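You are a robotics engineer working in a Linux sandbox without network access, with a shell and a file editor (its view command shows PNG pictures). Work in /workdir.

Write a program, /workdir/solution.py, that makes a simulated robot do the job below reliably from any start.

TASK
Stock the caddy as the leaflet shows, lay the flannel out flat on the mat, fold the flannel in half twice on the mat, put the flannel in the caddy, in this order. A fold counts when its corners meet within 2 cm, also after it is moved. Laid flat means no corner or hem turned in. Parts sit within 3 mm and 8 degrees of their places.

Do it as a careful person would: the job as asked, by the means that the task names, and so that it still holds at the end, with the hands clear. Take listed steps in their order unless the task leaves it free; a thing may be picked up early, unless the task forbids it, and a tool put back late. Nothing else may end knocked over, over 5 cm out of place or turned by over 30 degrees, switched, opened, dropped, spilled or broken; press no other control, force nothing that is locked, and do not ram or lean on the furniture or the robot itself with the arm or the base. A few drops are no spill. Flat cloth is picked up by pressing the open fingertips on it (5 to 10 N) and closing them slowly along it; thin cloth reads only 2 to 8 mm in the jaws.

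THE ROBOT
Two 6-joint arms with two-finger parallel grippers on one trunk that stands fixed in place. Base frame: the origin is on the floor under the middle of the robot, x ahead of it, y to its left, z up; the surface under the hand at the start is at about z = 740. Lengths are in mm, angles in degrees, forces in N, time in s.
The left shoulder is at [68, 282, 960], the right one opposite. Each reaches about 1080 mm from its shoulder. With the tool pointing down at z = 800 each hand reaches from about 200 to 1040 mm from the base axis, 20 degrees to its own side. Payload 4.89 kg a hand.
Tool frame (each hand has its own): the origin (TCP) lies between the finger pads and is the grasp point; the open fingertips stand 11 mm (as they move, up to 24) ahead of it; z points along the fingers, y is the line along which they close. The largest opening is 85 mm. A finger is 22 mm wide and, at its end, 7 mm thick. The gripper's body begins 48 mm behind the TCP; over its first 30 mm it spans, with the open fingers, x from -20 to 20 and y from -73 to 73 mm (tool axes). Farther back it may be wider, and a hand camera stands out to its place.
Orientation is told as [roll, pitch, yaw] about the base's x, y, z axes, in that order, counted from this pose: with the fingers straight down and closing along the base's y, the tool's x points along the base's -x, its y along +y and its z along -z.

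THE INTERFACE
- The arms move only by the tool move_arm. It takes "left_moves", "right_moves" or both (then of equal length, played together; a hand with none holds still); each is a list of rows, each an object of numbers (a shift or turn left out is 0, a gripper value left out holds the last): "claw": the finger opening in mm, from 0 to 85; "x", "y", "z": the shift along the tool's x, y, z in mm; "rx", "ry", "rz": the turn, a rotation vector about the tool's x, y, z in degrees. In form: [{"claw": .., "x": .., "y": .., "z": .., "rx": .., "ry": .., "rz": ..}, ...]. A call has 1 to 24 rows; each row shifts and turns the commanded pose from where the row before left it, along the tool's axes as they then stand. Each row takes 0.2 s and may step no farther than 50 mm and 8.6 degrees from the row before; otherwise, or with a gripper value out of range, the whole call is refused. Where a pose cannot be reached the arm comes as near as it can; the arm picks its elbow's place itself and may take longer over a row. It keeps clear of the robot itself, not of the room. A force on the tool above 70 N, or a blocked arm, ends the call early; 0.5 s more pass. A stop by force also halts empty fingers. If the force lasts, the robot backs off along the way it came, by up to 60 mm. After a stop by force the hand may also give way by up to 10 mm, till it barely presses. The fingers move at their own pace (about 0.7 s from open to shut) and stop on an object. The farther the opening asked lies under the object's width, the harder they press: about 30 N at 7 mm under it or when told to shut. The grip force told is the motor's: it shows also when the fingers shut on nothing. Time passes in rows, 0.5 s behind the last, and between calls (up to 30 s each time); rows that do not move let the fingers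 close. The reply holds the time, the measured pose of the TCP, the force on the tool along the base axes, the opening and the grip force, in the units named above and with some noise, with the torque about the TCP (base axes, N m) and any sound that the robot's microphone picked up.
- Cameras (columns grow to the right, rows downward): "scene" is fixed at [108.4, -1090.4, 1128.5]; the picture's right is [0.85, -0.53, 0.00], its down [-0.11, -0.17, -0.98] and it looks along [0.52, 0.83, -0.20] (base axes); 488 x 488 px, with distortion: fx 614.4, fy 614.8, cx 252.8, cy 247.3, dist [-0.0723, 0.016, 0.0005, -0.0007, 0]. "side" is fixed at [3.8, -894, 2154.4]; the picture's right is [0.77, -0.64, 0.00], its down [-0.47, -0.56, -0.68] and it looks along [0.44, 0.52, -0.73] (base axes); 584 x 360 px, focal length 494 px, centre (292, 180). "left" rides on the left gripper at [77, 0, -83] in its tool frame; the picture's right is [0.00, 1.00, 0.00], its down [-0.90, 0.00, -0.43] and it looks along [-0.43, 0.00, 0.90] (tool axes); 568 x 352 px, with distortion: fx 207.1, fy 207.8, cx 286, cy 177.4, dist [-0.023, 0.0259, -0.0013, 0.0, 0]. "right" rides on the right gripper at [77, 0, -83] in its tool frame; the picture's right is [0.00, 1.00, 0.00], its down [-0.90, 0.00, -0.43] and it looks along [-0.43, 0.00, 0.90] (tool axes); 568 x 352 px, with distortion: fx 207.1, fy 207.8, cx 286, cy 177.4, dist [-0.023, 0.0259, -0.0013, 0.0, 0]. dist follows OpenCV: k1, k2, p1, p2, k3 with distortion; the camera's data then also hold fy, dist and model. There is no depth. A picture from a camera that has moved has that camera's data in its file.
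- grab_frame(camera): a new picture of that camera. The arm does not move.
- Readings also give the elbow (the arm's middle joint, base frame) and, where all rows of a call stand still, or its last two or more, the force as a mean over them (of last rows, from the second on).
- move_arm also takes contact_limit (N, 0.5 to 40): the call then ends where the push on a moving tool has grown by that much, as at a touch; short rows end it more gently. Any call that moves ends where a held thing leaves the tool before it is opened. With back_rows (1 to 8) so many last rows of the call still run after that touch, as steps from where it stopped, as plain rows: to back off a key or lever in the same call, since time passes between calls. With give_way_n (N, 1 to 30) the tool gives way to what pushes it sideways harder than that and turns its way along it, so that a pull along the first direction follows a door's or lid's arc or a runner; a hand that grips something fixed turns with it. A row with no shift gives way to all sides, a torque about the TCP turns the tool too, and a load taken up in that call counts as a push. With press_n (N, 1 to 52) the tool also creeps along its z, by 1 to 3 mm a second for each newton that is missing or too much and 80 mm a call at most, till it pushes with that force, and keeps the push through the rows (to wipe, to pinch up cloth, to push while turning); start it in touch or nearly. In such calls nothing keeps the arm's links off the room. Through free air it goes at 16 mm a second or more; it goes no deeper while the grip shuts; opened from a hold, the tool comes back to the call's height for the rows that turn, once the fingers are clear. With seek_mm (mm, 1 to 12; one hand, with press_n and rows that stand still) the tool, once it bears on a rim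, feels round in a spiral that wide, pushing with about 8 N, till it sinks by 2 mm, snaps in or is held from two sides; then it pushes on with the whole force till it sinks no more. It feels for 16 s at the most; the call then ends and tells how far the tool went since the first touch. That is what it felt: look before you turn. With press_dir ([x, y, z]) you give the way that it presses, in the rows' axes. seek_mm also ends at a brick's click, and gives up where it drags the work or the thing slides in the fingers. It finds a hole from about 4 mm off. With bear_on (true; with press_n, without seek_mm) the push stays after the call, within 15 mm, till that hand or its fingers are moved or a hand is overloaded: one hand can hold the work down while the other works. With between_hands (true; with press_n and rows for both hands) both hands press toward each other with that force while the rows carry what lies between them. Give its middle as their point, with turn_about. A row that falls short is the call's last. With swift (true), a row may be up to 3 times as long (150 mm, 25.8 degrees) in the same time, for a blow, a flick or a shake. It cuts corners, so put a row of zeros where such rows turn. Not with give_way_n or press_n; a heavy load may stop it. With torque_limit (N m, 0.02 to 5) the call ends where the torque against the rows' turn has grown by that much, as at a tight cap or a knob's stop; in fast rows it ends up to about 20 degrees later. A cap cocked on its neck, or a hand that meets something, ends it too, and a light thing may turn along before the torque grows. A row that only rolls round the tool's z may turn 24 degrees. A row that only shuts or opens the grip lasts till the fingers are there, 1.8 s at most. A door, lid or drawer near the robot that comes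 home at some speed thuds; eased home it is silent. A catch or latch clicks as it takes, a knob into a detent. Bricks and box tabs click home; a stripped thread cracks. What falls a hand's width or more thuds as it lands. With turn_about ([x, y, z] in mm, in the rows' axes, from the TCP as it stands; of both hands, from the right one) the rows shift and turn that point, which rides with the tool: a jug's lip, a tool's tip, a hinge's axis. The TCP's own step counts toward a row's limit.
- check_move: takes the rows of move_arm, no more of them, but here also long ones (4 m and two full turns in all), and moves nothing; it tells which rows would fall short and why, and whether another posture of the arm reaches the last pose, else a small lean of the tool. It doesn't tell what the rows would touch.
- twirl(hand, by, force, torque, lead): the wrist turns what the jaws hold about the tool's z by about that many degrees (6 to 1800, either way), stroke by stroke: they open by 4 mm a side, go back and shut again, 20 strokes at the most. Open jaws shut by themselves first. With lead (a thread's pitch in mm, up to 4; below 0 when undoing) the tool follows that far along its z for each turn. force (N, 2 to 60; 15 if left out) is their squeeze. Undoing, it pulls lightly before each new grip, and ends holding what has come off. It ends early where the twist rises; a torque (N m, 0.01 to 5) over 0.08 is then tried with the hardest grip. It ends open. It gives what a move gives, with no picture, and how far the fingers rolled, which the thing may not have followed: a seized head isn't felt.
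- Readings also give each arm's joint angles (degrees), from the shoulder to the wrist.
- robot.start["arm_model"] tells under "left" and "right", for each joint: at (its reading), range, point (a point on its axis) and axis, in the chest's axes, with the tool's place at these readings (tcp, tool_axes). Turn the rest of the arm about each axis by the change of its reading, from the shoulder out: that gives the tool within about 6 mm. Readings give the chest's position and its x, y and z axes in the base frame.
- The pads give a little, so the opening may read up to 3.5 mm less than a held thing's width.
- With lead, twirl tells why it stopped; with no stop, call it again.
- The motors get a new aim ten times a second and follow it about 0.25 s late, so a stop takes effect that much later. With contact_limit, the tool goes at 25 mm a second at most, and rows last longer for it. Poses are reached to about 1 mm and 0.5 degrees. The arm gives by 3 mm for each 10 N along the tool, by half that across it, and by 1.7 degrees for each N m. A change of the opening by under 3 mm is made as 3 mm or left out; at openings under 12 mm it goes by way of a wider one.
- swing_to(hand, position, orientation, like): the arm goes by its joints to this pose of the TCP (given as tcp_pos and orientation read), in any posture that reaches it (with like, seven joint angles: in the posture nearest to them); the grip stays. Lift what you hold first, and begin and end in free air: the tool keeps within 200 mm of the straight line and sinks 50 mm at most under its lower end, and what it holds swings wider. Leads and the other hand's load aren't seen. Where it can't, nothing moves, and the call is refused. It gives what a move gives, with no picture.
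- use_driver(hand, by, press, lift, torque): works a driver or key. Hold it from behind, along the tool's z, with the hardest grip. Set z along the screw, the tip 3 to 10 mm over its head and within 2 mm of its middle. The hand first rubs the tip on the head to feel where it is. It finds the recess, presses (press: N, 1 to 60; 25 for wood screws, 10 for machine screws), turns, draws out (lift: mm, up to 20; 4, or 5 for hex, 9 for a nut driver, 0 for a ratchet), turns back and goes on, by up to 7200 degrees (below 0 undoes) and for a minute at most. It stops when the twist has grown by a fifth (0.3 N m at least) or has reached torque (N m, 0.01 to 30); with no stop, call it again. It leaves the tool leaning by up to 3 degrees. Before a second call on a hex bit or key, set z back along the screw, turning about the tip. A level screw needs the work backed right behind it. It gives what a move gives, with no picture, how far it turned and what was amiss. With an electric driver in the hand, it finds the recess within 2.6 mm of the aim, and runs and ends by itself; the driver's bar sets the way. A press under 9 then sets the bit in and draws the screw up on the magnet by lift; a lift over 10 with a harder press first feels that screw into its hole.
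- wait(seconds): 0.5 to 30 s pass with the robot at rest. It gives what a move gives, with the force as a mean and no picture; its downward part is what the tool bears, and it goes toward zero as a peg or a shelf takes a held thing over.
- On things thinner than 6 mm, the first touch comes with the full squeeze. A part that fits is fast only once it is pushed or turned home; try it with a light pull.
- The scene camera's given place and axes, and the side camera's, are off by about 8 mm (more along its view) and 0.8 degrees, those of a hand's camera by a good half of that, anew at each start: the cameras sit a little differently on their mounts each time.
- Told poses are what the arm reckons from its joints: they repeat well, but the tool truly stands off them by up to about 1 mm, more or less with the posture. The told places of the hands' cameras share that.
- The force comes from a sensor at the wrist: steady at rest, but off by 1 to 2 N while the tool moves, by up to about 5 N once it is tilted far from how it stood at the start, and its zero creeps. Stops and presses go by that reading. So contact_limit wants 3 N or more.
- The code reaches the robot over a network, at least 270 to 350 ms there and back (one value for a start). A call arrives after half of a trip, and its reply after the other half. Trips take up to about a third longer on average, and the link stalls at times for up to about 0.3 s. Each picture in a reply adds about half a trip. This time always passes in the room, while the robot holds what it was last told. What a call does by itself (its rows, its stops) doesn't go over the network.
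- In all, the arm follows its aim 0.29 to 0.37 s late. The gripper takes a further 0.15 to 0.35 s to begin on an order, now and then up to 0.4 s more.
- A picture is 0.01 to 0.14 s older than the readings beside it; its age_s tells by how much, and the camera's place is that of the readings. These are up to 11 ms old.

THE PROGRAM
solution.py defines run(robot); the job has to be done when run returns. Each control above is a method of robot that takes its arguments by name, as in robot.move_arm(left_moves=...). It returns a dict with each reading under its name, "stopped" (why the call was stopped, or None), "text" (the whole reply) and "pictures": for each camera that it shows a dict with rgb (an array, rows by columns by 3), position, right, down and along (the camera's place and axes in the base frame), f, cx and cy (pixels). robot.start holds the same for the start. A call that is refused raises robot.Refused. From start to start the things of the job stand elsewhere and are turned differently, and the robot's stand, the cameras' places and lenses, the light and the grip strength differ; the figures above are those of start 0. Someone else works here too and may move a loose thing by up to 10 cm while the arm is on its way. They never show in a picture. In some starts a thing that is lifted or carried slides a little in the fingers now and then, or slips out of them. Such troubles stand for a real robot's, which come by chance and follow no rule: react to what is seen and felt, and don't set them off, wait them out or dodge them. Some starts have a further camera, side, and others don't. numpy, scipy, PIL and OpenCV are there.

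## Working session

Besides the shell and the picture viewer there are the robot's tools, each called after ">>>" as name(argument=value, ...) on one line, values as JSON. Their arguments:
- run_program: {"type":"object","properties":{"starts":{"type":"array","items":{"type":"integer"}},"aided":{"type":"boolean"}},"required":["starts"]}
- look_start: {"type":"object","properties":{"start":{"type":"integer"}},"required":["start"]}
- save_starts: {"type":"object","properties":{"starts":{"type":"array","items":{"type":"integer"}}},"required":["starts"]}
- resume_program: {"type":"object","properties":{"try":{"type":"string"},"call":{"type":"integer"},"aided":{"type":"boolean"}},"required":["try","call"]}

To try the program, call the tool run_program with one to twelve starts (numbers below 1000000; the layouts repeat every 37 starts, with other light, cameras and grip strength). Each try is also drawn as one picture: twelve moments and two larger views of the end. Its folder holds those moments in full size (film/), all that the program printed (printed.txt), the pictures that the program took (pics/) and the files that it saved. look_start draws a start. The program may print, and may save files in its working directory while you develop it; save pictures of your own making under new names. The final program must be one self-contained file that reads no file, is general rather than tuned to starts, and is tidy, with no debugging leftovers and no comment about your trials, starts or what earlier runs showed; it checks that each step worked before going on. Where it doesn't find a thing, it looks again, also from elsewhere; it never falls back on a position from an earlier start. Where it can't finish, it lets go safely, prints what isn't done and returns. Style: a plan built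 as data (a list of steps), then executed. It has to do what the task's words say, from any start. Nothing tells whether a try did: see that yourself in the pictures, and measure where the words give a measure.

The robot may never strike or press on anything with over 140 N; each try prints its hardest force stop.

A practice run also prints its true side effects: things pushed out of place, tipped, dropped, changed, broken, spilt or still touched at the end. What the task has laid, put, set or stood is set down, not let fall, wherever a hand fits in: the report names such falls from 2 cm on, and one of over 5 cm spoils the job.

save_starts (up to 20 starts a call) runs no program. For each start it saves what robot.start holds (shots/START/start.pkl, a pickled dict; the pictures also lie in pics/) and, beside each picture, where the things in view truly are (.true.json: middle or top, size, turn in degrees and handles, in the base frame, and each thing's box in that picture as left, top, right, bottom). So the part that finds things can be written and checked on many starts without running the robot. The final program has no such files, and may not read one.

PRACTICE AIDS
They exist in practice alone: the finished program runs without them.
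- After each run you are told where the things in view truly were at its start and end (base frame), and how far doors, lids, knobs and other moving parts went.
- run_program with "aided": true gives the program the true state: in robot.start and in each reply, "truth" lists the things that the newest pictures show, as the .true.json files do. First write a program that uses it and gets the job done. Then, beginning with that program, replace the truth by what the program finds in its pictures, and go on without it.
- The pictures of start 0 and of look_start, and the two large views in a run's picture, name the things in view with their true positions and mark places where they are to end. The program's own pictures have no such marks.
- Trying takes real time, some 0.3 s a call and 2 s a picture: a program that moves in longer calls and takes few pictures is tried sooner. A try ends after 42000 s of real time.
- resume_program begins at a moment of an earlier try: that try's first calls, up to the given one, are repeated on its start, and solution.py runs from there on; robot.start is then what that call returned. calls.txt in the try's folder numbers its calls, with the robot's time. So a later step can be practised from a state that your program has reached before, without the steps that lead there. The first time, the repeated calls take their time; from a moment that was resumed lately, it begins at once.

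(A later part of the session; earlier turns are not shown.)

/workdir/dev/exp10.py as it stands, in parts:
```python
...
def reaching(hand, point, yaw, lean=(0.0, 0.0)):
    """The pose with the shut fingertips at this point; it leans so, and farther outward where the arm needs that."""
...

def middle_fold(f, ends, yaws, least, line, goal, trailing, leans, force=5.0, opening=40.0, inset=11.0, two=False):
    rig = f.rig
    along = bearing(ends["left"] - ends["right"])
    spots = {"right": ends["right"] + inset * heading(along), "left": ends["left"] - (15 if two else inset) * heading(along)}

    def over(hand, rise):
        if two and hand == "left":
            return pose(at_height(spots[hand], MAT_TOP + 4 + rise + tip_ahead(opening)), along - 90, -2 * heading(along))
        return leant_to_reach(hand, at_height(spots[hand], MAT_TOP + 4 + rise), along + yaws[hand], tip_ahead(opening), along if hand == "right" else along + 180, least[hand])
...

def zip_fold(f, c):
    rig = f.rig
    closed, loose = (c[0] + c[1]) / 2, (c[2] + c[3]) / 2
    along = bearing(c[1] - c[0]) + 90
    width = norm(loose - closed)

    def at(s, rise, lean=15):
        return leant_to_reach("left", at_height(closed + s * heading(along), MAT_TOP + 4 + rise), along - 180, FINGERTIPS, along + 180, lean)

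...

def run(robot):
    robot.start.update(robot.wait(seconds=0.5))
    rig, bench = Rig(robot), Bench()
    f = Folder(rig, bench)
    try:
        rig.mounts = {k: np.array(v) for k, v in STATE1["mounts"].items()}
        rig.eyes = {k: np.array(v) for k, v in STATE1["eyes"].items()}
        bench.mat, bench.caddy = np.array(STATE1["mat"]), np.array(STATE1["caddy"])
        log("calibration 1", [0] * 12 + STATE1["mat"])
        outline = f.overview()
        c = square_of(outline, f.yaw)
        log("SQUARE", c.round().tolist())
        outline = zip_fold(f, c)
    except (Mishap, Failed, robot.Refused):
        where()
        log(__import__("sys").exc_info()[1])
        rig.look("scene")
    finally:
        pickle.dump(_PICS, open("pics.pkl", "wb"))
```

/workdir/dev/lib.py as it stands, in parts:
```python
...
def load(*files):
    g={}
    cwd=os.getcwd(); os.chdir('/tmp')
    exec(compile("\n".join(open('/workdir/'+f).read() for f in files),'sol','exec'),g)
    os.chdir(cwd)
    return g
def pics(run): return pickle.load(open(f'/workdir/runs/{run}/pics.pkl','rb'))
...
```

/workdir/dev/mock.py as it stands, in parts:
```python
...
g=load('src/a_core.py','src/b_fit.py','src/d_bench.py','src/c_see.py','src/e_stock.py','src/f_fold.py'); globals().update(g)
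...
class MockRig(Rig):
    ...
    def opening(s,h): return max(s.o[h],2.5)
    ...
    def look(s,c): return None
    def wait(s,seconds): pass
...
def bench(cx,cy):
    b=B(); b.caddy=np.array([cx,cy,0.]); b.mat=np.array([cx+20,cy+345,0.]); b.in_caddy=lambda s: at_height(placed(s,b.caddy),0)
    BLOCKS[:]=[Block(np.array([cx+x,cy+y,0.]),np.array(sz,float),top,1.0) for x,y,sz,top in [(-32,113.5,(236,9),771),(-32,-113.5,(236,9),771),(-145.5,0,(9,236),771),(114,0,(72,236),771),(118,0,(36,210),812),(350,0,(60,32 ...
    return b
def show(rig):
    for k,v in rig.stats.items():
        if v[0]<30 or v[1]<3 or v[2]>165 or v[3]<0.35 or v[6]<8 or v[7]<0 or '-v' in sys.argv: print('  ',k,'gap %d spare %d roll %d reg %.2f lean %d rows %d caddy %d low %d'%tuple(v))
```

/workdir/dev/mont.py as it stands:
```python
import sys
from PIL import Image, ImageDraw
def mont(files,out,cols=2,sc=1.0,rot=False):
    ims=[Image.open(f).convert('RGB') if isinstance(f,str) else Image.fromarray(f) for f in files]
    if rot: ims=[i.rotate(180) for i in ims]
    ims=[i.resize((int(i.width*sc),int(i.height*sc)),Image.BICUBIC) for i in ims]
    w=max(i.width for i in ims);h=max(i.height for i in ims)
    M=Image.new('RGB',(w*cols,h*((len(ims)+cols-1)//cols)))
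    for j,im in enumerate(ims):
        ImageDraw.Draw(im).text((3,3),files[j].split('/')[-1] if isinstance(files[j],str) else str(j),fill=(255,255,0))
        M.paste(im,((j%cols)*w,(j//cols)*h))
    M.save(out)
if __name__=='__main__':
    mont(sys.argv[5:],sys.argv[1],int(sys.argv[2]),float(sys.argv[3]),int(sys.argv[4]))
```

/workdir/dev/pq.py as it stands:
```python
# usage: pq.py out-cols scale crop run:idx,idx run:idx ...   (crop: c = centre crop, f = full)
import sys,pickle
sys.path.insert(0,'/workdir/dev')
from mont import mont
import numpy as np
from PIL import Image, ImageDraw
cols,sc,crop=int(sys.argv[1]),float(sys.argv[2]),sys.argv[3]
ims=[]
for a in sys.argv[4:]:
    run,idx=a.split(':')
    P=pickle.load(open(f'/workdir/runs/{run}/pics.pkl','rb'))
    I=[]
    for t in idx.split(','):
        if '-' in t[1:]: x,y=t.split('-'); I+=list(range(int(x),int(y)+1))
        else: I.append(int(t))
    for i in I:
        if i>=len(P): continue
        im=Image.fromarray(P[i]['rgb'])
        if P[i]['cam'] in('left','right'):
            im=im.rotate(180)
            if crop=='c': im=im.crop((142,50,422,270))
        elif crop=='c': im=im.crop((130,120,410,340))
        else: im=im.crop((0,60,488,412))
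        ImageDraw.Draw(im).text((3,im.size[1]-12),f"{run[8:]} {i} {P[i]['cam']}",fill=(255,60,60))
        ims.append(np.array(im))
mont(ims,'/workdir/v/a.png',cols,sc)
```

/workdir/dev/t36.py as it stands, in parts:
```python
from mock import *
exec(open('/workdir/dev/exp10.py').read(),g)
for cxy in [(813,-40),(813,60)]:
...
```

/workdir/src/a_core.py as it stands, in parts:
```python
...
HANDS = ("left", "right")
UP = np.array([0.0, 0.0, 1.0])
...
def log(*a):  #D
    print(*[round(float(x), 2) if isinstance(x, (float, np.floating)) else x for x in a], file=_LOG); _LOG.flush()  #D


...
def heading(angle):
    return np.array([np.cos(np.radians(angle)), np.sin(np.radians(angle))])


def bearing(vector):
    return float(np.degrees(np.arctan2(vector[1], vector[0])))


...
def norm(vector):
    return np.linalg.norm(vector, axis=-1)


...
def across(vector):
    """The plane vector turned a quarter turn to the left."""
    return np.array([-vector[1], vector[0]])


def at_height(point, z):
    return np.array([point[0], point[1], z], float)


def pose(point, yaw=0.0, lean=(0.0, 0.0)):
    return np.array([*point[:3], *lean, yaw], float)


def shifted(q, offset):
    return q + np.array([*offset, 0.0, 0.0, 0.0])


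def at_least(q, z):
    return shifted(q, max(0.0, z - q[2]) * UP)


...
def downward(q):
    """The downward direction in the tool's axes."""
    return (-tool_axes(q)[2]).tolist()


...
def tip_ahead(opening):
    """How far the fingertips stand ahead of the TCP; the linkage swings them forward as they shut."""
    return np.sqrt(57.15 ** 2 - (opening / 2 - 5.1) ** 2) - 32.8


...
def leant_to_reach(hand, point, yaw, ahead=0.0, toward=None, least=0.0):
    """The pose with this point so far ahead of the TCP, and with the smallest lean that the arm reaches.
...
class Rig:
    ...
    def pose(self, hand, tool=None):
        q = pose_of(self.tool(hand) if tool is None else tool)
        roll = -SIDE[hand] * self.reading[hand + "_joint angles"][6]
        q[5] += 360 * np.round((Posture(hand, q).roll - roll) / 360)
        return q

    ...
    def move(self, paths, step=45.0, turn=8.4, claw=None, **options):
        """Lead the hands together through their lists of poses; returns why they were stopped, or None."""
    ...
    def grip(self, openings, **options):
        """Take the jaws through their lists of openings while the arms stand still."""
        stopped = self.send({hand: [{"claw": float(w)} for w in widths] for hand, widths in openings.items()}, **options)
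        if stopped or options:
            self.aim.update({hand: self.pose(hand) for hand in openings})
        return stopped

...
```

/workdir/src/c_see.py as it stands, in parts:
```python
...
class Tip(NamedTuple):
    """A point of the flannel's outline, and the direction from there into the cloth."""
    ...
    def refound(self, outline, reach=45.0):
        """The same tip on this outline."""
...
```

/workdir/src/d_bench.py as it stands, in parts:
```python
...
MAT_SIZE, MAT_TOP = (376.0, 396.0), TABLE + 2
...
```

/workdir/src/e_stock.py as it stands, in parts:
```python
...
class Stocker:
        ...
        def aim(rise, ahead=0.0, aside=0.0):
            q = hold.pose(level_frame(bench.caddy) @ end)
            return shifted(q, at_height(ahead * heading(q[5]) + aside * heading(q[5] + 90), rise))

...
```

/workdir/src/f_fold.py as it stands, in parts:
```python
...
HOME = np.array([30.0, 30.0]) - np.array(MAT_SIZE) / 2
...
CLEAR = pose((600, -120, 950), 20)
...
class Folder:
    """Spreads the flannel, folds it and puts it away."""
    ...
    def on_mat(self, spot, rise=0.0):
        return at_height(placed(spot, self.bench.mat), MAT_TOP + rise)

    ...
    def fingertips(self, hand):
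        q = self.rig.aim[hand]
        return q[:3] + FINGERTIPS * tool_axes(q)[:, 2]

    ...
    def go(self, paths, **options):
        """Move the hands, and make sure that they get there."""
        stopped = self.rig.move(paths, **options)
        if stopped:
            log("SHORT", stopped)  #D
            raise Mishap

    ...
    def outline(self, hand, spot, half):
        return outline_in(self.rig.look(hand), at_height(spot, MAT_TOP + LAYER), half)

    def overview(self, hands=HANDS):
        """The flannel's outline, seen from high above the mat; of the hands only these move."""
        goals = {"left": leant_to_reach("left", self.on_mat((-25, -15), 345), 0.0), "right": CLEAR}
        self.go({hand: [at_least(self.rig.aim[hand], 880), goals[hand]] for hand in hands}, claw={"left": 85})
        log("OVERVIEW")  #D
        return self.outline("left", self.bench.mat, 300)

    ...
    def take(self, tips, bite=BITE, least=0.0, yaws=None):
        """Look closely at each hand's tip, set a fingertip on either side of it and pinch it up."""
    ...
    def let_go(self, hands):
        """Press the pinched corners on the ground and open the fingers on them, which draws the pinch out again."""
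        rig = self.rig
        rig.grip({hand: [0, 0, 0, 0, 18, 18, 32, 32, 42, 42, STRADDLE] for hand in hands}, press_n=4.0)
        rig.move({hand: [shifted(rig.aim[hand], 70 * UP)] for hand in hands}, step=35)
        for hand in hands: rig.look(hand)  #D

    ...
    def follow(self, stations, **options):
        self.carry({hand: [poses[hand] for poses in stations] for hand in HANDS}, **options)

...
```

View /workdir/v/a.png

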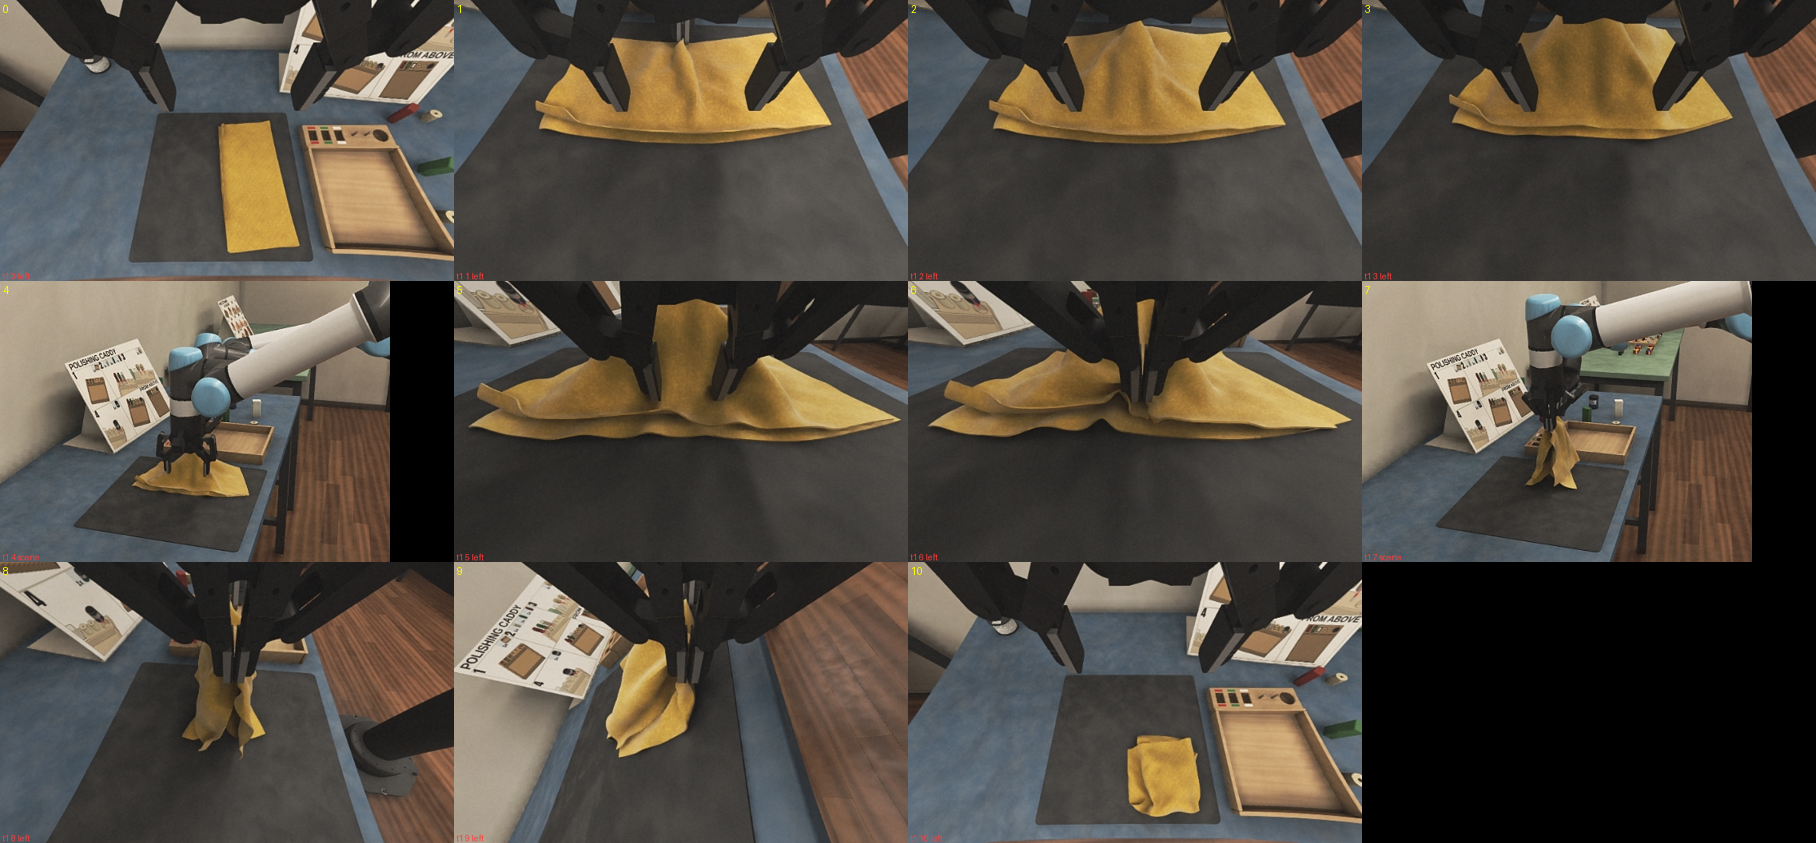

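```bash
cd /workdir; python - <<'E'
s=open('dev/exp10.py').read()
a=s.index('def middle_fold'); b=s.index('def run(robot)')
new='''
def s_fold(f, c):
    rig, bite = f.rig, 18.0
    along, inset = bearing(c[3] - c[0]), bite / np.sqrt(2)
    f.take({"right": Tip(c[0], along - 45)}, bite, 30.0)
    f.take({"left": Tip(c[3], along - 135)}, bite, 10.0)
    log("HELD", rig.opening("left"), rig.opening("right"), f.span())
    span = f.span() - 4
    origin = (f.fingertips("left") + f.fingertips("right"))[:2] / 2

    def poses(middle, rise, angle):
        half = span / 2 * heading(angle)
        return {"left": reaching("left", at_height(middle + half, MAT_TOP + rise), angle - 135, 10 * heading(angle - 135)),
                "right": reaching("right", at_height(middle - half, MAT_TOP + rise), angle - 45, 30 * heading(angle - 45))}

    home, line = f.on_mat(HOME + (10, 100))[:2], f.yaw + 90
    u = heading(f.yaw)
    f.follow([poses(origin + 20 * u, 100, along), poses(origin + 60 * u, 220, along), poses(home + 40 * u, 325, line), poses(home - 10 * u, 325, line)], step=30)
    rig.robot.wait(seconds=0.5)
    rig.look("scene"); rig.look("left")
    f.follow([poses(home + ahead * u, rise, line) for ahead, rise in ((-10, 305), (45, 265), (120, 205), (175, 150))], step=20)
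    rig.look("scene"); rig.look("left"); rig.look("right")
    f.follow([poses(home + ahead * u, rise, line) for ahead, rise in ((120, 120), (75, 80))], step=20)
    guesses = {hand: Tip(home + side * 78 * heading(line), line - 90 - 45 * side) for hand, side in (("right", -1), ("left", 1))}
    right, left = (tip.refound(f.outline(hand, tip.point, 110), 70).point for hand, tip in guesses.items())
    log("GOALS", right, left, right - guesses["right"].point, left - guesses["left"].point, span, norm(right - left))
    line = bearing(left - right)
    u = heading(line - 90)
    goal = (left + right) / 2 + inset * u
    f.follow([poses(goal + 25 * u, 45, line), poses(goal, 14, line)], step=15)
    for hand in HANDS: rig.look(hand)
    rig.look("scene")
    f.let_go(HANDS)
    return f.overview()


'''
s=s[:a]+new+s[b:].replace('zip_fold(f, c)','s_fold(f, c)')
open('dev/exp11.py','w').write(s)
E
cat > dev/t37.py <<'E'
from mock import *
exec(open('/workdir/dev/'+sys.argv[1]).read(),g)
Tip.refound=lambda s,o,r=0: s
for cxy in [(813,-40),(813,60),(763,-140)]:
    print(cxy); rig=MockRig(); b=bench(*cxy); f=Folder(rig,b); f.overview=lambda: None; f.outline=lambda *a: None
    rig.q['left']=leant_to_reach("left", f.on_mat((-25, -15), 345), 0.0); rig.q['right']=CLEAR.copy(); rig.aim=dict(rig.q)
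    P=lambda x,y: f.on_mat(HOME+(x,y))[:2]
    g[sys.argv[2]](f,np.array([P(-2,-2),P(311,26),P(298,175),P(-16,156)])); show(rig)
E
cd dev; python t37.py exp11.py s_fold -v; cd ..; dev/build.sh src/a_core.py src/b_fit.py src/d_bench.py src/c_see.py src/e_stock.py src/f_fold.py dev/exp11.py
```

```text
(813, -40)
   take gap 81 spare 71 roll 41 reg 0.99 lean 30 rows 41 caddy 12 low -4
    gap 90 spare 42 roll 49 reg 0.98 lean 30 rows 43 caddy 29 low 8
   let_go gap 58 spare 176 roll 49 reg 0.99 lean 29 rows 13 caddy 32 low 8
(813, 60)
   take gap 81 spare 81 roll 52 reg 0.99 lean 30 rows 43 caddy 12 low -4
    gap 90 spare 11 roll 59 reg 0.99 lean 39 rows 43 caddy 29 low 8
   let_go gap 58 spare 104 roll 58 reg 0.99 lean 30 rows 13 caddy 32 low 8
(763, -140)
   take gap 81 spare 93 roll 31 reg 0.98 lean 30 rows 40 caddy 12 low -4
    gap 90 spare 139 roll 40 reg 0.97 lean 30 rows 43 caddy 29 low 8
   let_go gap 58 spare 273 roll 39 reg 0.99 lean 29 rows 13 caddy 32 low 8
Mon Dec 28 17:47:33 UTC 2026
```

>>> resume_program(try="027_start1", call=74, aided=true)

```text
start 1: the program ran to its end; ended at 208 s after 27 calls; force stops 0; side effects: pk flannel is still touched; picture: runs/031_start1/film.png
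truly, at the start (base frame, mm): red compound stick middle [997.0, -211.0, 771.0], turned 40.0 degrees; green compound stick middle [843.0, -218.0, 771.0], turned 55.0 degrees; white compound stick middle [751.0, -326.0, 771.0], turned 105.0 degrees; felt drum middle [999.0, -302.0, 754.0], turned 20.0 degrees; felt drum middle [736.0, -191.0, 754.0], turned 3.0 degrees; polish pot middle [859.0, -400.0, 764.0], turned 156.0 degrees; flannel middle [847.0, 331.0, 765.0], its own corners [[851.0, 435.0, 763.0], [825.0, 343.0, 743.0], [818.0, 210.0, 743.0], [904.0, 341.0, 743.0]], 18% lying open; mat top [833.0, 305.0, 742.0], turned -90.0 degrees; caddy top [781.0, -40.0, 746.0], turned -90.0 degrees
truly, at the end (base frame, mm): red compound stick middle [997.0, -211.0, 771.0], turned 40.0 degrees; green compound stick middle [843.0, -218.0, 771.0], turned 55.0 degrees; white compound stick middle [751.0, -326.0, 771.0], turned 105.0 degrees; felt drum middle [999.0, -302.0, 754.0], turned 20.0 degrees; felt drum middle [736.0, -191.0, 754.0], turned 3.0 degrees; polish pot middle [859.0, -400.0, 764.0], turned 156.0 degrees; flannel middle [818.0, 217.0, 772.0], its own corners [[745.0, 303.0, 819.0], [779.0, 273.0, 743.0], [727.0, 251.0, 749.0], [846.0, 156.0, 757.0]], 23% lying open; mat top [833.0, 305.0, 742.0], turned -90.0 degrees; caddy top [781.0, -40.0, 746.0], turned -90.0 degrees; polishing caddy middle [813.0, -40.0, 764.0], turned -90.0 degrees
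```

```bash
cd /workdir; grep -vE "^   t " runs/031_start1/log.txt | cut -c1-160; python dev/pq.py 4 0.8 f 031_start1:2,4-16,19
```

```text
calibration 1 [0, 0, 0, 0, 0, 0, 0, 0, 0, 0, 0, 0, 831.4643269681391, 303.7782325728117, -0.13887292517053487]
OVERVIEW
   pic 0 left [[661, 290, 744], [971, 299, 764], [972, 315, 743], [659, 287, 743]] 764.0 0.5
SQUARE [[672.0, 135.0], [985.0, 164.0], [974.0, 310.0], [658.0, 293.0]]
   pic 1 right [[661, 290, 744], [971, 299, 764], [972, 315, 743], [659, 287, 743]] 764.0 0.5
PINCH right [671.7 135. ] [676.2 138.6] 49.97 30.0
   pic 2 right [[654, 278, 745], [965, 289, 764], [968, 310, 743], [656, 279, 743]] 764.0 0.48
   pic 3 left [[654, 278, 746], [965, 289, 764], [968, 310, 743], [656, 278, 743]] 771.0 0.48
PINCH left [657.9 292.7] [657.4 277.7] -40.03 10.0
   pic 4 left [[652, 278, 751], [948, 297, 765], [959, 314, 743], [652, 274, 743]] 771.0 0.45
HELD 2.5 2.8 112.98
   pic 5 scene [[660, 304, 1062], [723, 283, 808], [703, 256, 778], [664, 158, 953]] 1079.0 0.09
   pic 6 left [[660, 304, 1062], [733, 284, 809], [716, 257, 779], [665, 160, 951]] 1079.0 0.1
   pic 7 scene [[845, 303, 889], [779, 273, 743], [726, 252, 749], [865, 143, 784]] 906.0 0.24
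   pic 8 left [[845, 303, 889], [779, 273, 743], [726, 252, 749], [863, 143, 784]] 906.0 0.24
   pic 9 right [[845, 303, 889], [779, 273, 743], [726, 252, 749], [862, 143, 784]] 906.0 0.24
   pic 10 right [[745, 303, 819], [779, 273, 743], [727, 251, 749], [846, 156, 757]] 838.0 0.23
   pic 11 left [[745, 303, 819], [779, 273, 743], [727, 251, 749], [846, 156, 757]] 838.0 0.23
MISHAP run:1660 < s_fold:1636 < <genexpr>:1636 < refound:842

   pic 12 scene [[745, 303, 819], [779, 273, 743], [727, 251, 749], [846, 156, 757]] 838.0 0.23
```

View /workdir/v/a.png

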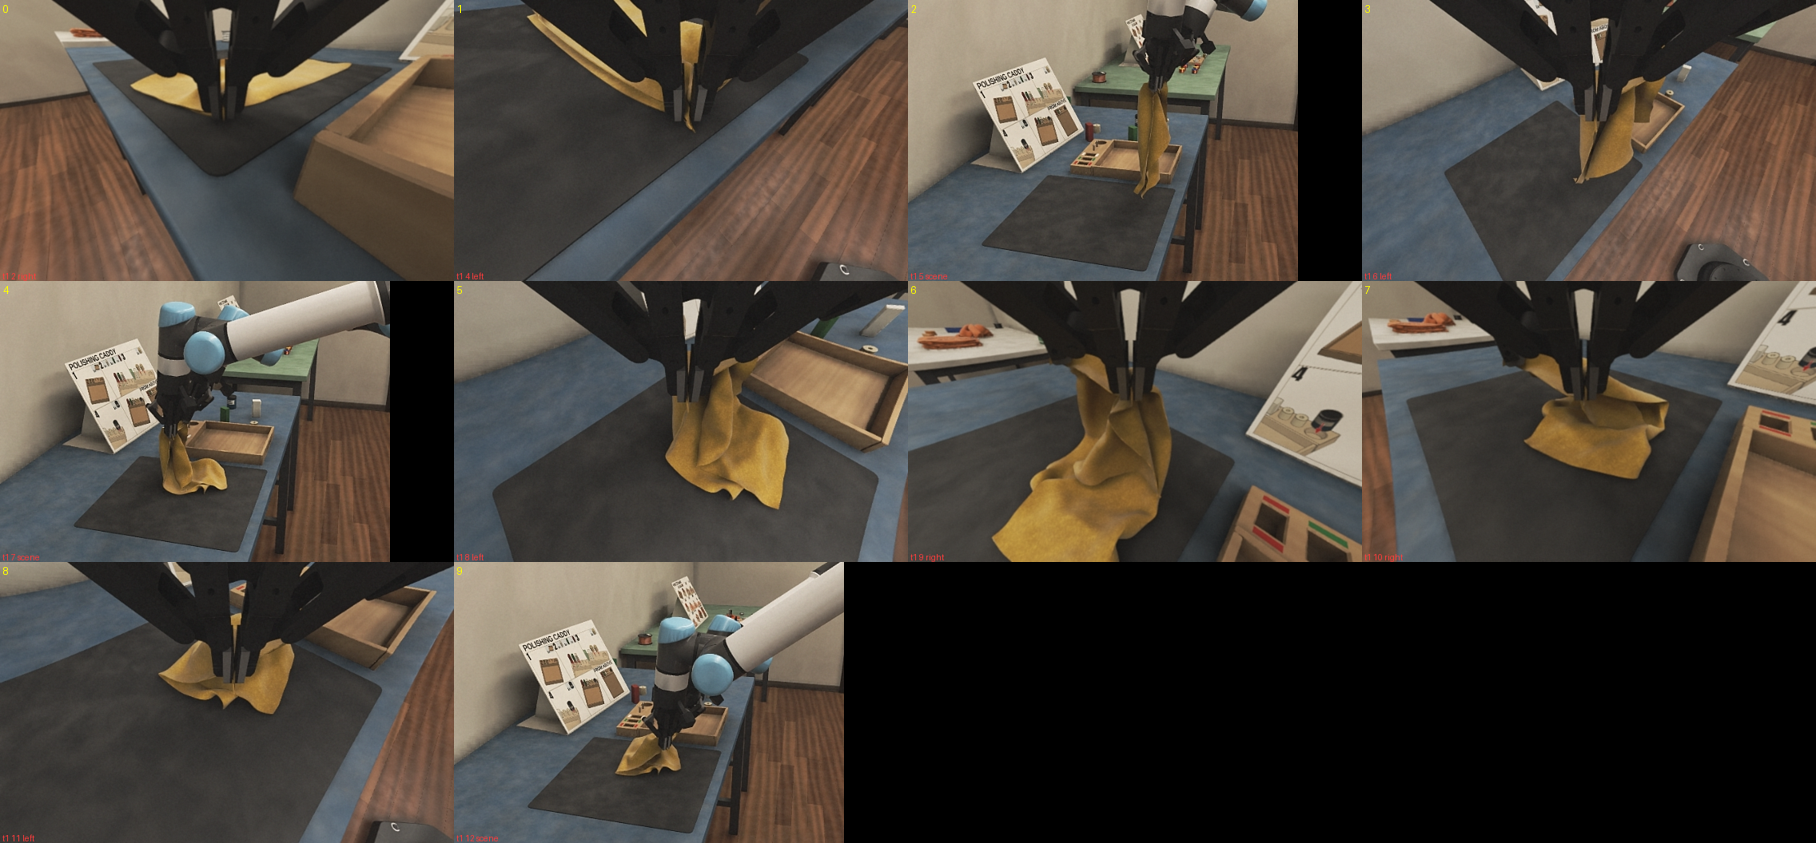

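```bash
cd /workdir; python - <<'E'
s=open('dev/exp10.py').read()
a=s.index('def middle_fold'); b=s.index('def run(robot)')
new='''
def saddle_fold(f, c):
    rig = f.rig
    closed, loose = (c[0] + c[1]) / 2, (c[2] + c[3]) / 2
    along = bearing(c[1] - c[0]) + 90
    width = norm(loose - closed)
    v = heading(along)

    def edge_on(hand, point, rise, inward, lean, opening=40.0):
        """The outer edges of the fingertips stand on this point."""
        middle = at_height(point + 11 * np.cos(np.radians(lean)) * heading(inward), MAT_TOP + 4 + rise + 11 * np.sin(np.radians(lean)))
        return leant_to_reach(hand, middle, along - 180, tip_ahead(opening), inward, lean)

    right = lambda rise: edge_on("right", closed + 3 * v, rise, along, 32)
    left = lambda s, rise: edge_on("left", closed + s * v, rise, along + 180, 20)
    f.go({"right": [at_least(rig.aim["right"], 900), right(130), right(30), right(3)], "left": [left(width + 40, 150)] * 2 + [left(width + 20, 50)] * 2}, claw={"right": 40, "left": 40})
    rig.look("left")
    rig.grip({"right": [40, 40, 40, 24, 12, 0, 0]}, press_n=5.0, press_dir=downward(rig.aim["right"]))
    rig.move({"right": [shifted(rig.aim["right"], 2 * UP)]})
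    log("PINCHED", rig.opening("right"))
    outline = f.outline("left", closed + width * v, 60)
    if outline is not None:
        near = outline[(np.abs((outline - closed) @ across(v)) < 25) & (np.abs((outline - closed) @ v - width) < 30)]
        log("HEM", width, np.median((near - closed) @ v))
        width = np.median((near - closed) @ v)
    f.go({"left": [left(width - 3, 25), left(width - 3, 0)]})
    rig.look("left")
    rig.grip({"left": [40, 40, 40, 24, 12, 0, 0]}, press_n=5.0, press_dir=downward(rig.aim["left"]))
    rig.move({"left": [shifted(rig.aim["left"], 3 * UP)]})
    rig.look("left")
    log("SADDLE", rig.opening("left"))
    span, origin = f.span(), f.fingertips("right")[:2]
    log("SPAN", span)
    leans = {"left": (0, -15), "right": (0, 32)}
    start = {h: rig.aim[h].copy() for h in HANDS}

    def poses(point, rise):
        return {h: reaching(h, at_height(point + (h == "left") * span * v, MAT_TOP + rise), start[h][5], leans[h]) for h in HANDS}

    f.follow([poses(origin, 70)], step=20)
    rig.look("left")
    f.follow([poses(origin, 165)], step=25)
    rig.look("scene"); rig.look("left")
    u, goal = heading(along - 90), f.on_mat(HOME + (10, 25))[:2]
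    f.follow([poses(goal + 170 * u, 155)], step=25)
    f.follow([poses(goal + 125 * u, 110), poses(goal + 60 * u, 55)], step=20)
    rig.look("left")
    f.follow([poses(goal, 14)], step=20)
    rig.look("left"); rig.look("right")
    rig.grip(dict.fromkeys(HANDS, [16]))
    way = [poses(goal - 20 * u, rise) for rise in (13, 60, 140)]
    f.go({h: [w[h] for w in way] for h in HANDS}, step=20)
    return f.overview()


'''
s=s[:a]+new+s[b:].replace('zip_fold(f, c)','saddle_fold(f, c)')
open('dev/exp12.py','w').write(s)
E
cd dev; python t37.py exp12.py saddle_fold -v; cd ..; dev/build.sh src/a_core.py src/b_fit.py src/d_bench.py src/c_see.py src/e_stock.py src/f_fold.py dev/exp12.py
```

```text
(813, -40)
    gap 79 spare 13 roll 114 reg 0.86 lean 34 rows 84 caddy 32 low 2
(813, 60)
    gap 79 spare -21 roll 133 reg 0.37 lean 74 rows 94 caddy -7 low -42
(763, -140)
    gap 79 spare 86 roll 107 reg 0.85 lean 32 rows 84 caddy 32 low 2
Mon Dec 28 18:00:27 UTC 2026
```

>>> resume_program(try="027_start1", call=74, aided=true)

```text
start 1: the program ran to its end; ended at 219 s after 29 calls; force stops 0; side effects: none; picture: runs/032_start1/film.png
truly, at the start (base frame, mm): red compound stick middle [997.0, -211.0, 771.0], turned 40.0 degrees; green compound stick middle [843.0, -218.0, 771.0], turned 55.0 degrees; white compound stick middle [751.0, -326.0, 771.0], turned 105.0 degrees; felt drum middle [999.0, -302.0, 754.0], turned 20.0 degrees; felt drum middle [736.0, -191.0, 754.0], turned 3.0 degrees; polish pot middle [859.0, -400.0, 764.0], turned 156.0 degrees; flannel middle [847.0, 331.0, 765.0], its own corners [[851.0, 435.0, 763.0], [825.0, 343.0, 743.0], [818.0, 210.0, 743.0], [904.0, 341.0, 743.0]], 18% lying open; mat top [833.0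, 305.0, 742.0], turned -90.0 degrees; caddy top [781.0, -40.0, 746.0], turned -90.0 degrees
truly, at the end (base frame, mm): red compound stick middle [997.0, -211.0, 771.0], turned 40.0 degrees; green compound stick middle [843.0, -218.0, 771.0], turned 55.0 degrees; white compound stick middle [751.0, -326.0, 771.0], turned 105.0 degrees; felt drum middle [999.0, -302.0, 754.0], turned 20.0 degrees; felt drum middle [736.0, -191.0, 754.0], turned 3.0 degrees; polish pot middle [859.0, -400.0, 764.0], turned 156.0 degrees; flannel middle [754.0, 214.0, 754.0], its own corners [[807.0, 310.0, 752.0], [814.0, 293.0, 772.0], [847.0, 246.0, 743.0], [766.0, 230.0, 743.0]], 28% lying open; mat top [833.0, 305.0, 742.0], turned -90.0 degrees; caddy top [781.0, -40.0, 746.0], turned -90.0 degrees; polishing caddy middle [813.0, -40.0, 764.0], turned -90.0 degrees
```

```bash
cd /workdir; grep -vE "^   t " runs/032_start1/log.txt | cut -c1-160; python dev/pq.py 4 0.8 f 032_start1:1-12
```

```text
calibration 1 [0, 0, 0, 0, 0, 0, 0, 0, 0, 0, 0, 0, 831.4643269681391, 303.7782325728117, -0.13887292517053487]
OVERVIEW
   pic 0 left [[661, 290, 744], [971, 299, 764], [972, 315, 743], [659, 287, 743]] 764.0 0.5
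SQUARE [[672.0, 135.0], [985.0, 164.0], [974.0, 310.0], [658.0, 293.0]]
   pic 1 left [[661, 290, 744], [971, 299, 764], [971, 315, 743], [659, 287, 743]] 764.0 0.5
PINCHED 2.8
   pic 2 left [[665, 281, 745], [968, 287, 764], [970, 309, 743], [660, 280, 743]] 764.0 0.49
HEM 152.5 156.84
   pic 3 left [[665, 281, 745], [967, 288, 766], [970, 309, 743], [660, 280, 743]] 766.0 0.49
   pic 4 left [[679, 296, 743], [954, 293, 768], [970, 309, 743], [660, 280, 743]] 768.0 0.48
SADDLE 2.5
SPAN 130.37
   pic 5 left [[696, 291, 743], [936, 298, 759], [959, 301, 743], [674, 272, 743]] 822.0 0.42
   pic 6 scene [[808, 298, 760], [847, 300, 777], [878, 248, 743], [766, 230, 743]] 916.0 0.14
   pic 7 left [[809, 298, 759], [847, 301, 777], [878, 248, 743], [766, 230, 743]] 916.0 0.14
   pic 8 left [[823, 309, 743], [836, 305, 753], [877, 247, 743], [766, 230, 743]] 807.0 0.22
   pic 9 left [[805, 309, 755], [810, 293, 774], [847, 246, 743], [766, 230, 743]] 777.0 0.26
   pic 10 right [[805, 309, 755], [810, 293, 774], [847, 246, 743], [766, 230, 743]] 777.0 0.26
OVERVIEW
   pic 11 left [[807, 310, 752], [814, 293, 772], [847, 246, 743], [766, 230, 743]] 776.0 0.28
```

View /workdir/v/a.png

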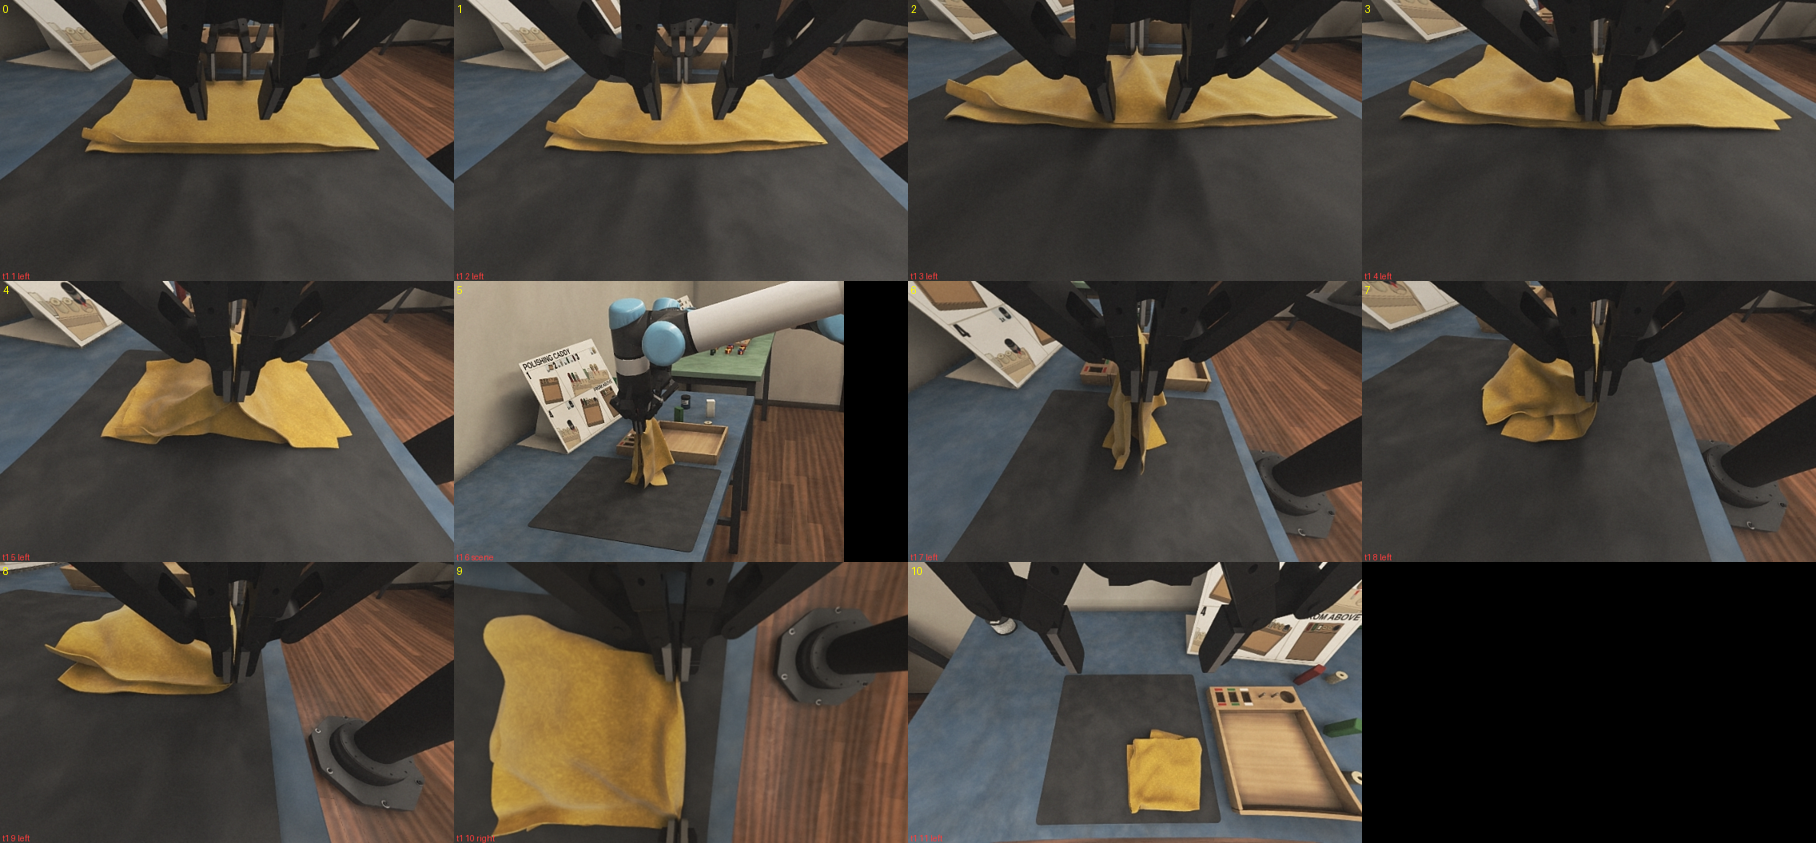

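```bash
cd /workdir; python - <<'E'
import pickle,numpy as np,cv2,sys
sys.path.insert(0,'dev')
from mont import mont
P=pickle.load(open('runs/032_start1/pics.pkl','rb'))
ims=[cv2.resize(np.ascontiguousarray(np.clip(P[i]['rgb'][::-1,::-1][110:190,200:370]*1.5,0,255).astype(np.uint8)),None,fx=5,fy=5,interpolation=cv2.INTER_CUBIC) for i in (1,2,3,4)]
mont(ims,'v/a.png',2,1.0)
E
grep -E "^   t " runs/032_start1/log.txt | sed -n 2,9p | cut -c1-220
```

```text
   t 168.7 w 8 n 17   R [657.2 -52.1 937.3  -0.8   7.6  -6.4] F[ 0.6 -1.   0.6] o40.3 g0.0 L [812.2 338.4 921.    2.1 -20.1 -85.1] F[ 0.8  0.2 -0.4] o40.0 g0.1
   t 172.9 w 10 n 16   R [828.3 149.3 773.5  -3.   31.8 -84.9] F[ 0.3 -0.9  1.3] o40.3 g0.1 L [814.6 318.2 821.1   2.  -20.1 -85.1] F[ 0.5  0.9 -0.7] o40.0 g0.1
   t 182.4 w 119 n 7 {'press_n': 5.0, 'press_dir': [-0.5299192642332049, -9.547333041422128e-17, 0.8480480961564261]}  R [829.7 149.3 769.5  -2.6  32.2 -84.9] F[ 0.5 -0.1  5.1] o3.1 g7.6
   t 183.7 w 24 n 1   R [828.8 149.9 769.9  -2.8  31.8 -85. ] F[ 0.2 -0.9  3.4] o2.8 g6.0
   t 185.6 w 27 n 2   L [814.7 299.9 770.7   1.7 -19.7 -84.5] F[-0.1  0.4 -0.7] o40.0 g0.0
   t 194.4 w 110 n 7 {'press_n': 5.0, 'press_dir': [0.3394122008642375, 0.004224240074947029, 0.9406282547852172]}  L [814.9 300.3 770.2   1.7 -20.  -84.5] F[-1.2  0.4  5. ] o2.5 g5.6
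   t 195.7 w 21 n 1   L [814.9 300.2 770.6   1.7 -19.9 -84.5] F[0.2 0.4 0.1] o2.5 g5.3
   t 197.9 w 28 n 4   L [815.5 298.4 834.7   0.2 -14.9 -84.8] F[ 0.3  0.6 -1.3] o2.5 g5.2 R [828.3 150.2 830.5  -0.2  31.7 -84.7] F[ 0.4 -0.5  0.3] o2.8 g6.1
```

View /workdir/v/a.png

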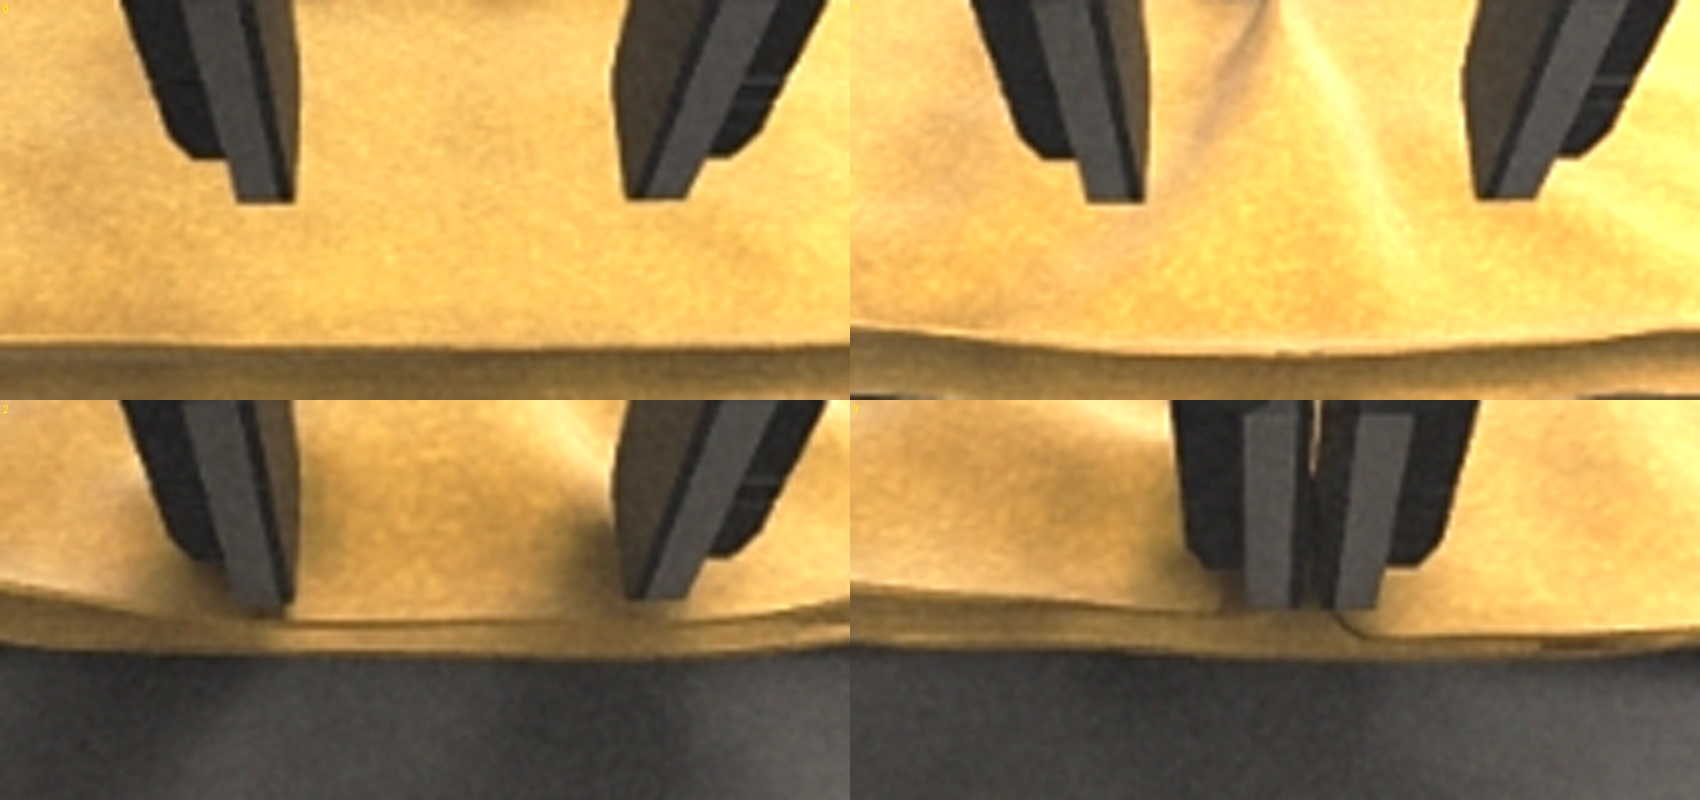

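```bash
cd /workdir; python - <<'E'
s=open('dev/exp12.py').read()
a=s.index('    f.go({"right": [at_least'); b=s.index('    span, origin = f.span()')
new='''    wiper = lambda s, rise: pose(at_height(closed + s * v, MAT_TOP + 7 + rise + tip_ahead(85)), along - 180)
    f.go({"left": [wiper(width - 45, 100), wiper(width - 45, 20), wiper(width - 45, 0)]}, claw={"left": 85})
    rig.move({"left": [wiper(width - 45, 0)] * 4 + [wiper(width - 58, 0)] * 2}, step=5, press_n=3.0)
    f.go({"left": [shifted(rig.aim["left"], 30 * UP), wiper(width - 70, 60)]})
    outline = f.outline("left", closed + width * v, 50)
    if outline is not None:
        near = outline[(np.abs((outline - closed) @ across(v)) < 25) & (np.abs((outline - closed) @ v - width) < 30)]
        log("HEM", width, np.median((near - closed) @ v))
        width = np.median((near - closed) @ v)
    f.go({"right": [at_least(rig.aim["right"], 900), right(130), right(60)], "left": [left(width - 3, 60), left(width - 3, 25), left(width - 3, 0)]}, claw={"right": 40, "left": 40})
    rig.look("left")
    rig.grip({"left": [40, 40, 40, 24, 12, 0, 0]}, press_n=5.0, press_dir=downward(rig.aim["left"]))
    rig.move({"left": [shifted(rig.aim["left"], 3 * UP)]})
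    rig.look("left")
    log("SADDLE", rig.opening("left"))
    outline = f.outline("right", closed, 50)
    if outline is not None:
        near = outline[(np.abs((outline - closed) @ across(v)) < 25) & (np.abs((outline - closed) @ v) < 30)]
        log("EDGE", np.median((near - closed) @ v))
        closed = closed + np.median((near - closed) @ v) * v
    f.go({"right": [right(25), right(3)]})
    rig.grip({"right": [40, 40, 40, 24, 12, 0, 0]}, press_n=5.0, press_dir=downward(rig.aim["right"]))
    rig.move({"right": [shifted(rig.aim["right"], 2 * UP)]})
    log("PINCHED", rig.opening("right"))
'''
s=s[:a]+new+s[b:]
s=s.replace('''    rig.look("left")
    f.follow([poses(goal, 14)]''','''    f.follow([poses(goal, 14)]''')
open('dev/exp12.py','w').write(s)
E
cd dev; python t37.py exp12.py saddle_fold -v | head -2; cd ..; dev/build.sh src/a_core.py src/b_fit.py src/d_bench.py src/c_see.py src/e_stock.py src/f_fold.py dev/exp12.py
```

```text
(813, -40)
    gap 79 spare 13 roll 114 reg 0.86 lean 34 rows 96 caddy 32 low 2
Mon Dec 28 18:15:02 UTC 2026
```

>>> resume_program(try="027_start1", call=74, aided=true)

```text
start 1: the program ran to its end; ended at 199 s after 18 calls; force stops 0; side effects: pk flannel is still touched; picture: runs/033_start1/film.png
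truly, at the start (base frame, mm): red compound stick middle [997.0, -211.0, 771.0], turned 40.0 degrees; green compound stick middle [843.0, -218.0, 771.0], turned 55.0 degrees; white compound stick middle [751.0, -326.0, 771.0], turned 105.0 degrees; felt drum middle [999.0, -302.0, 754.0], turned 20.0 degrees; felt drum middle [736.0, -191.0, 754.0], turned 3.0 degrees; polish pot middle [859.0, -400.0, 764.0], turned 156.0 degrees; flannel middle [847.0, 331.0, 765.0], its own corners [[851.0, 435.0, 763.0], [825.0, 343.0, 743.0], [818.0, 210.0, 743.0], [904.0, 341.0, 743.0]], 18% lying open; mat top [833.0, 305.0, 742.0], turned -90.0 degrees; caddy top [781.0, -40.0, 746.0], turned -90.0 degrees
truly, at the end (base frame, mm): red compound stick middle [997.0, -211.0, 771.0], turned 40.0 degrees; green compound stick middle [843.0, -218.0, 771.0], turned 55.0 degrees; white compound stick middle [751.0, -326.0, 771.0], turned 105.0 degrees; felt drum middle [999.0, -302.0, 754.0], turned 20.0 degrees; felt drum middle [736.0, -191.0, 754.0], turned 3.0 degrees; polish pot middle [859.0, -400.0, 764.0], turned 156.0 degrees; flannel middle [821.0, 236.0, 753.0], its own corners [[711.0, 330.0, 743.0], [932.0, 308.0, 760.0], [971.0, 311.0, 743.0], [659.0, 287.0, 743.0]], 48% lying open; mat top [833.0, 305.0, 742.0], turned -90.0 degrees; caddy top [781.0, -40.0, 746.0], turned -90.0 degrees; polishing caddy middle [813.0, -40.0, 764.0], turned -90.0 degrees; caddy leaflet middle [1171.0, -107.0, 873.0], turned -98.0 degrees
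```

```bash
cd /workdir; grep -vE "^   t " runs/033_start1/log.txt | cut -c1-160; python dev/pq.py 4 0.8 f 033_start1:1-12
```

```text
calibration 1 [0, 0, 0, 0, 0, 0, 0, 0, 0, 0, 0, 0, 831.4643269681391, 303.7782325728117, -0.13887292517053487]
OVERVIEW
   pic 0 left [[661, 290, 744], [971, 299, 764], [972, 315, 743], [659, 287, 743]] 764.0 0.5
SQUARE [[672.0, 135.0], [985.0, 163.0], [974.0, 310.0], [658.0, 292.0]]
   ASTRAY left [ 1.4  1.1 -4.9  0.   0.   0. ] ["left joints allow a turn about the tool's z of: [90.0, -250.0]"]
   pic 1 left [[666, 289, 744], [969, 295, 763], [971, 315, 743], [659, 287, 743]] 763.0 0.51
HEM 152.34 142.02
   pic 2 left [[666, 289, 744], [968, 295, 764], [971, 315, 743], [659, 287, 743]] 764.0 0.51
   pic 3 left [[681, 306, 743], [956, 300, 766], [971, 315, 743], [659, 287, 743]] 766.0 0.49
SADDLE 4.0
   pic 4 right [[681, 306, 743], [956, 300, 766], [971, 315, 743], [659, 287, 743]] 766.0 0.49
EDGE 1.58
PINCHED 0.0
SPAN 112.68
LOST
MISHAP run:1686 < saddle_fold:1659 < follow:1371 < carry:1279

   pic 5 scene [[711, 330, 743], [932, 308, 760], [971, 311, 743], [659, 287, 743]] 819.0 0.48
```

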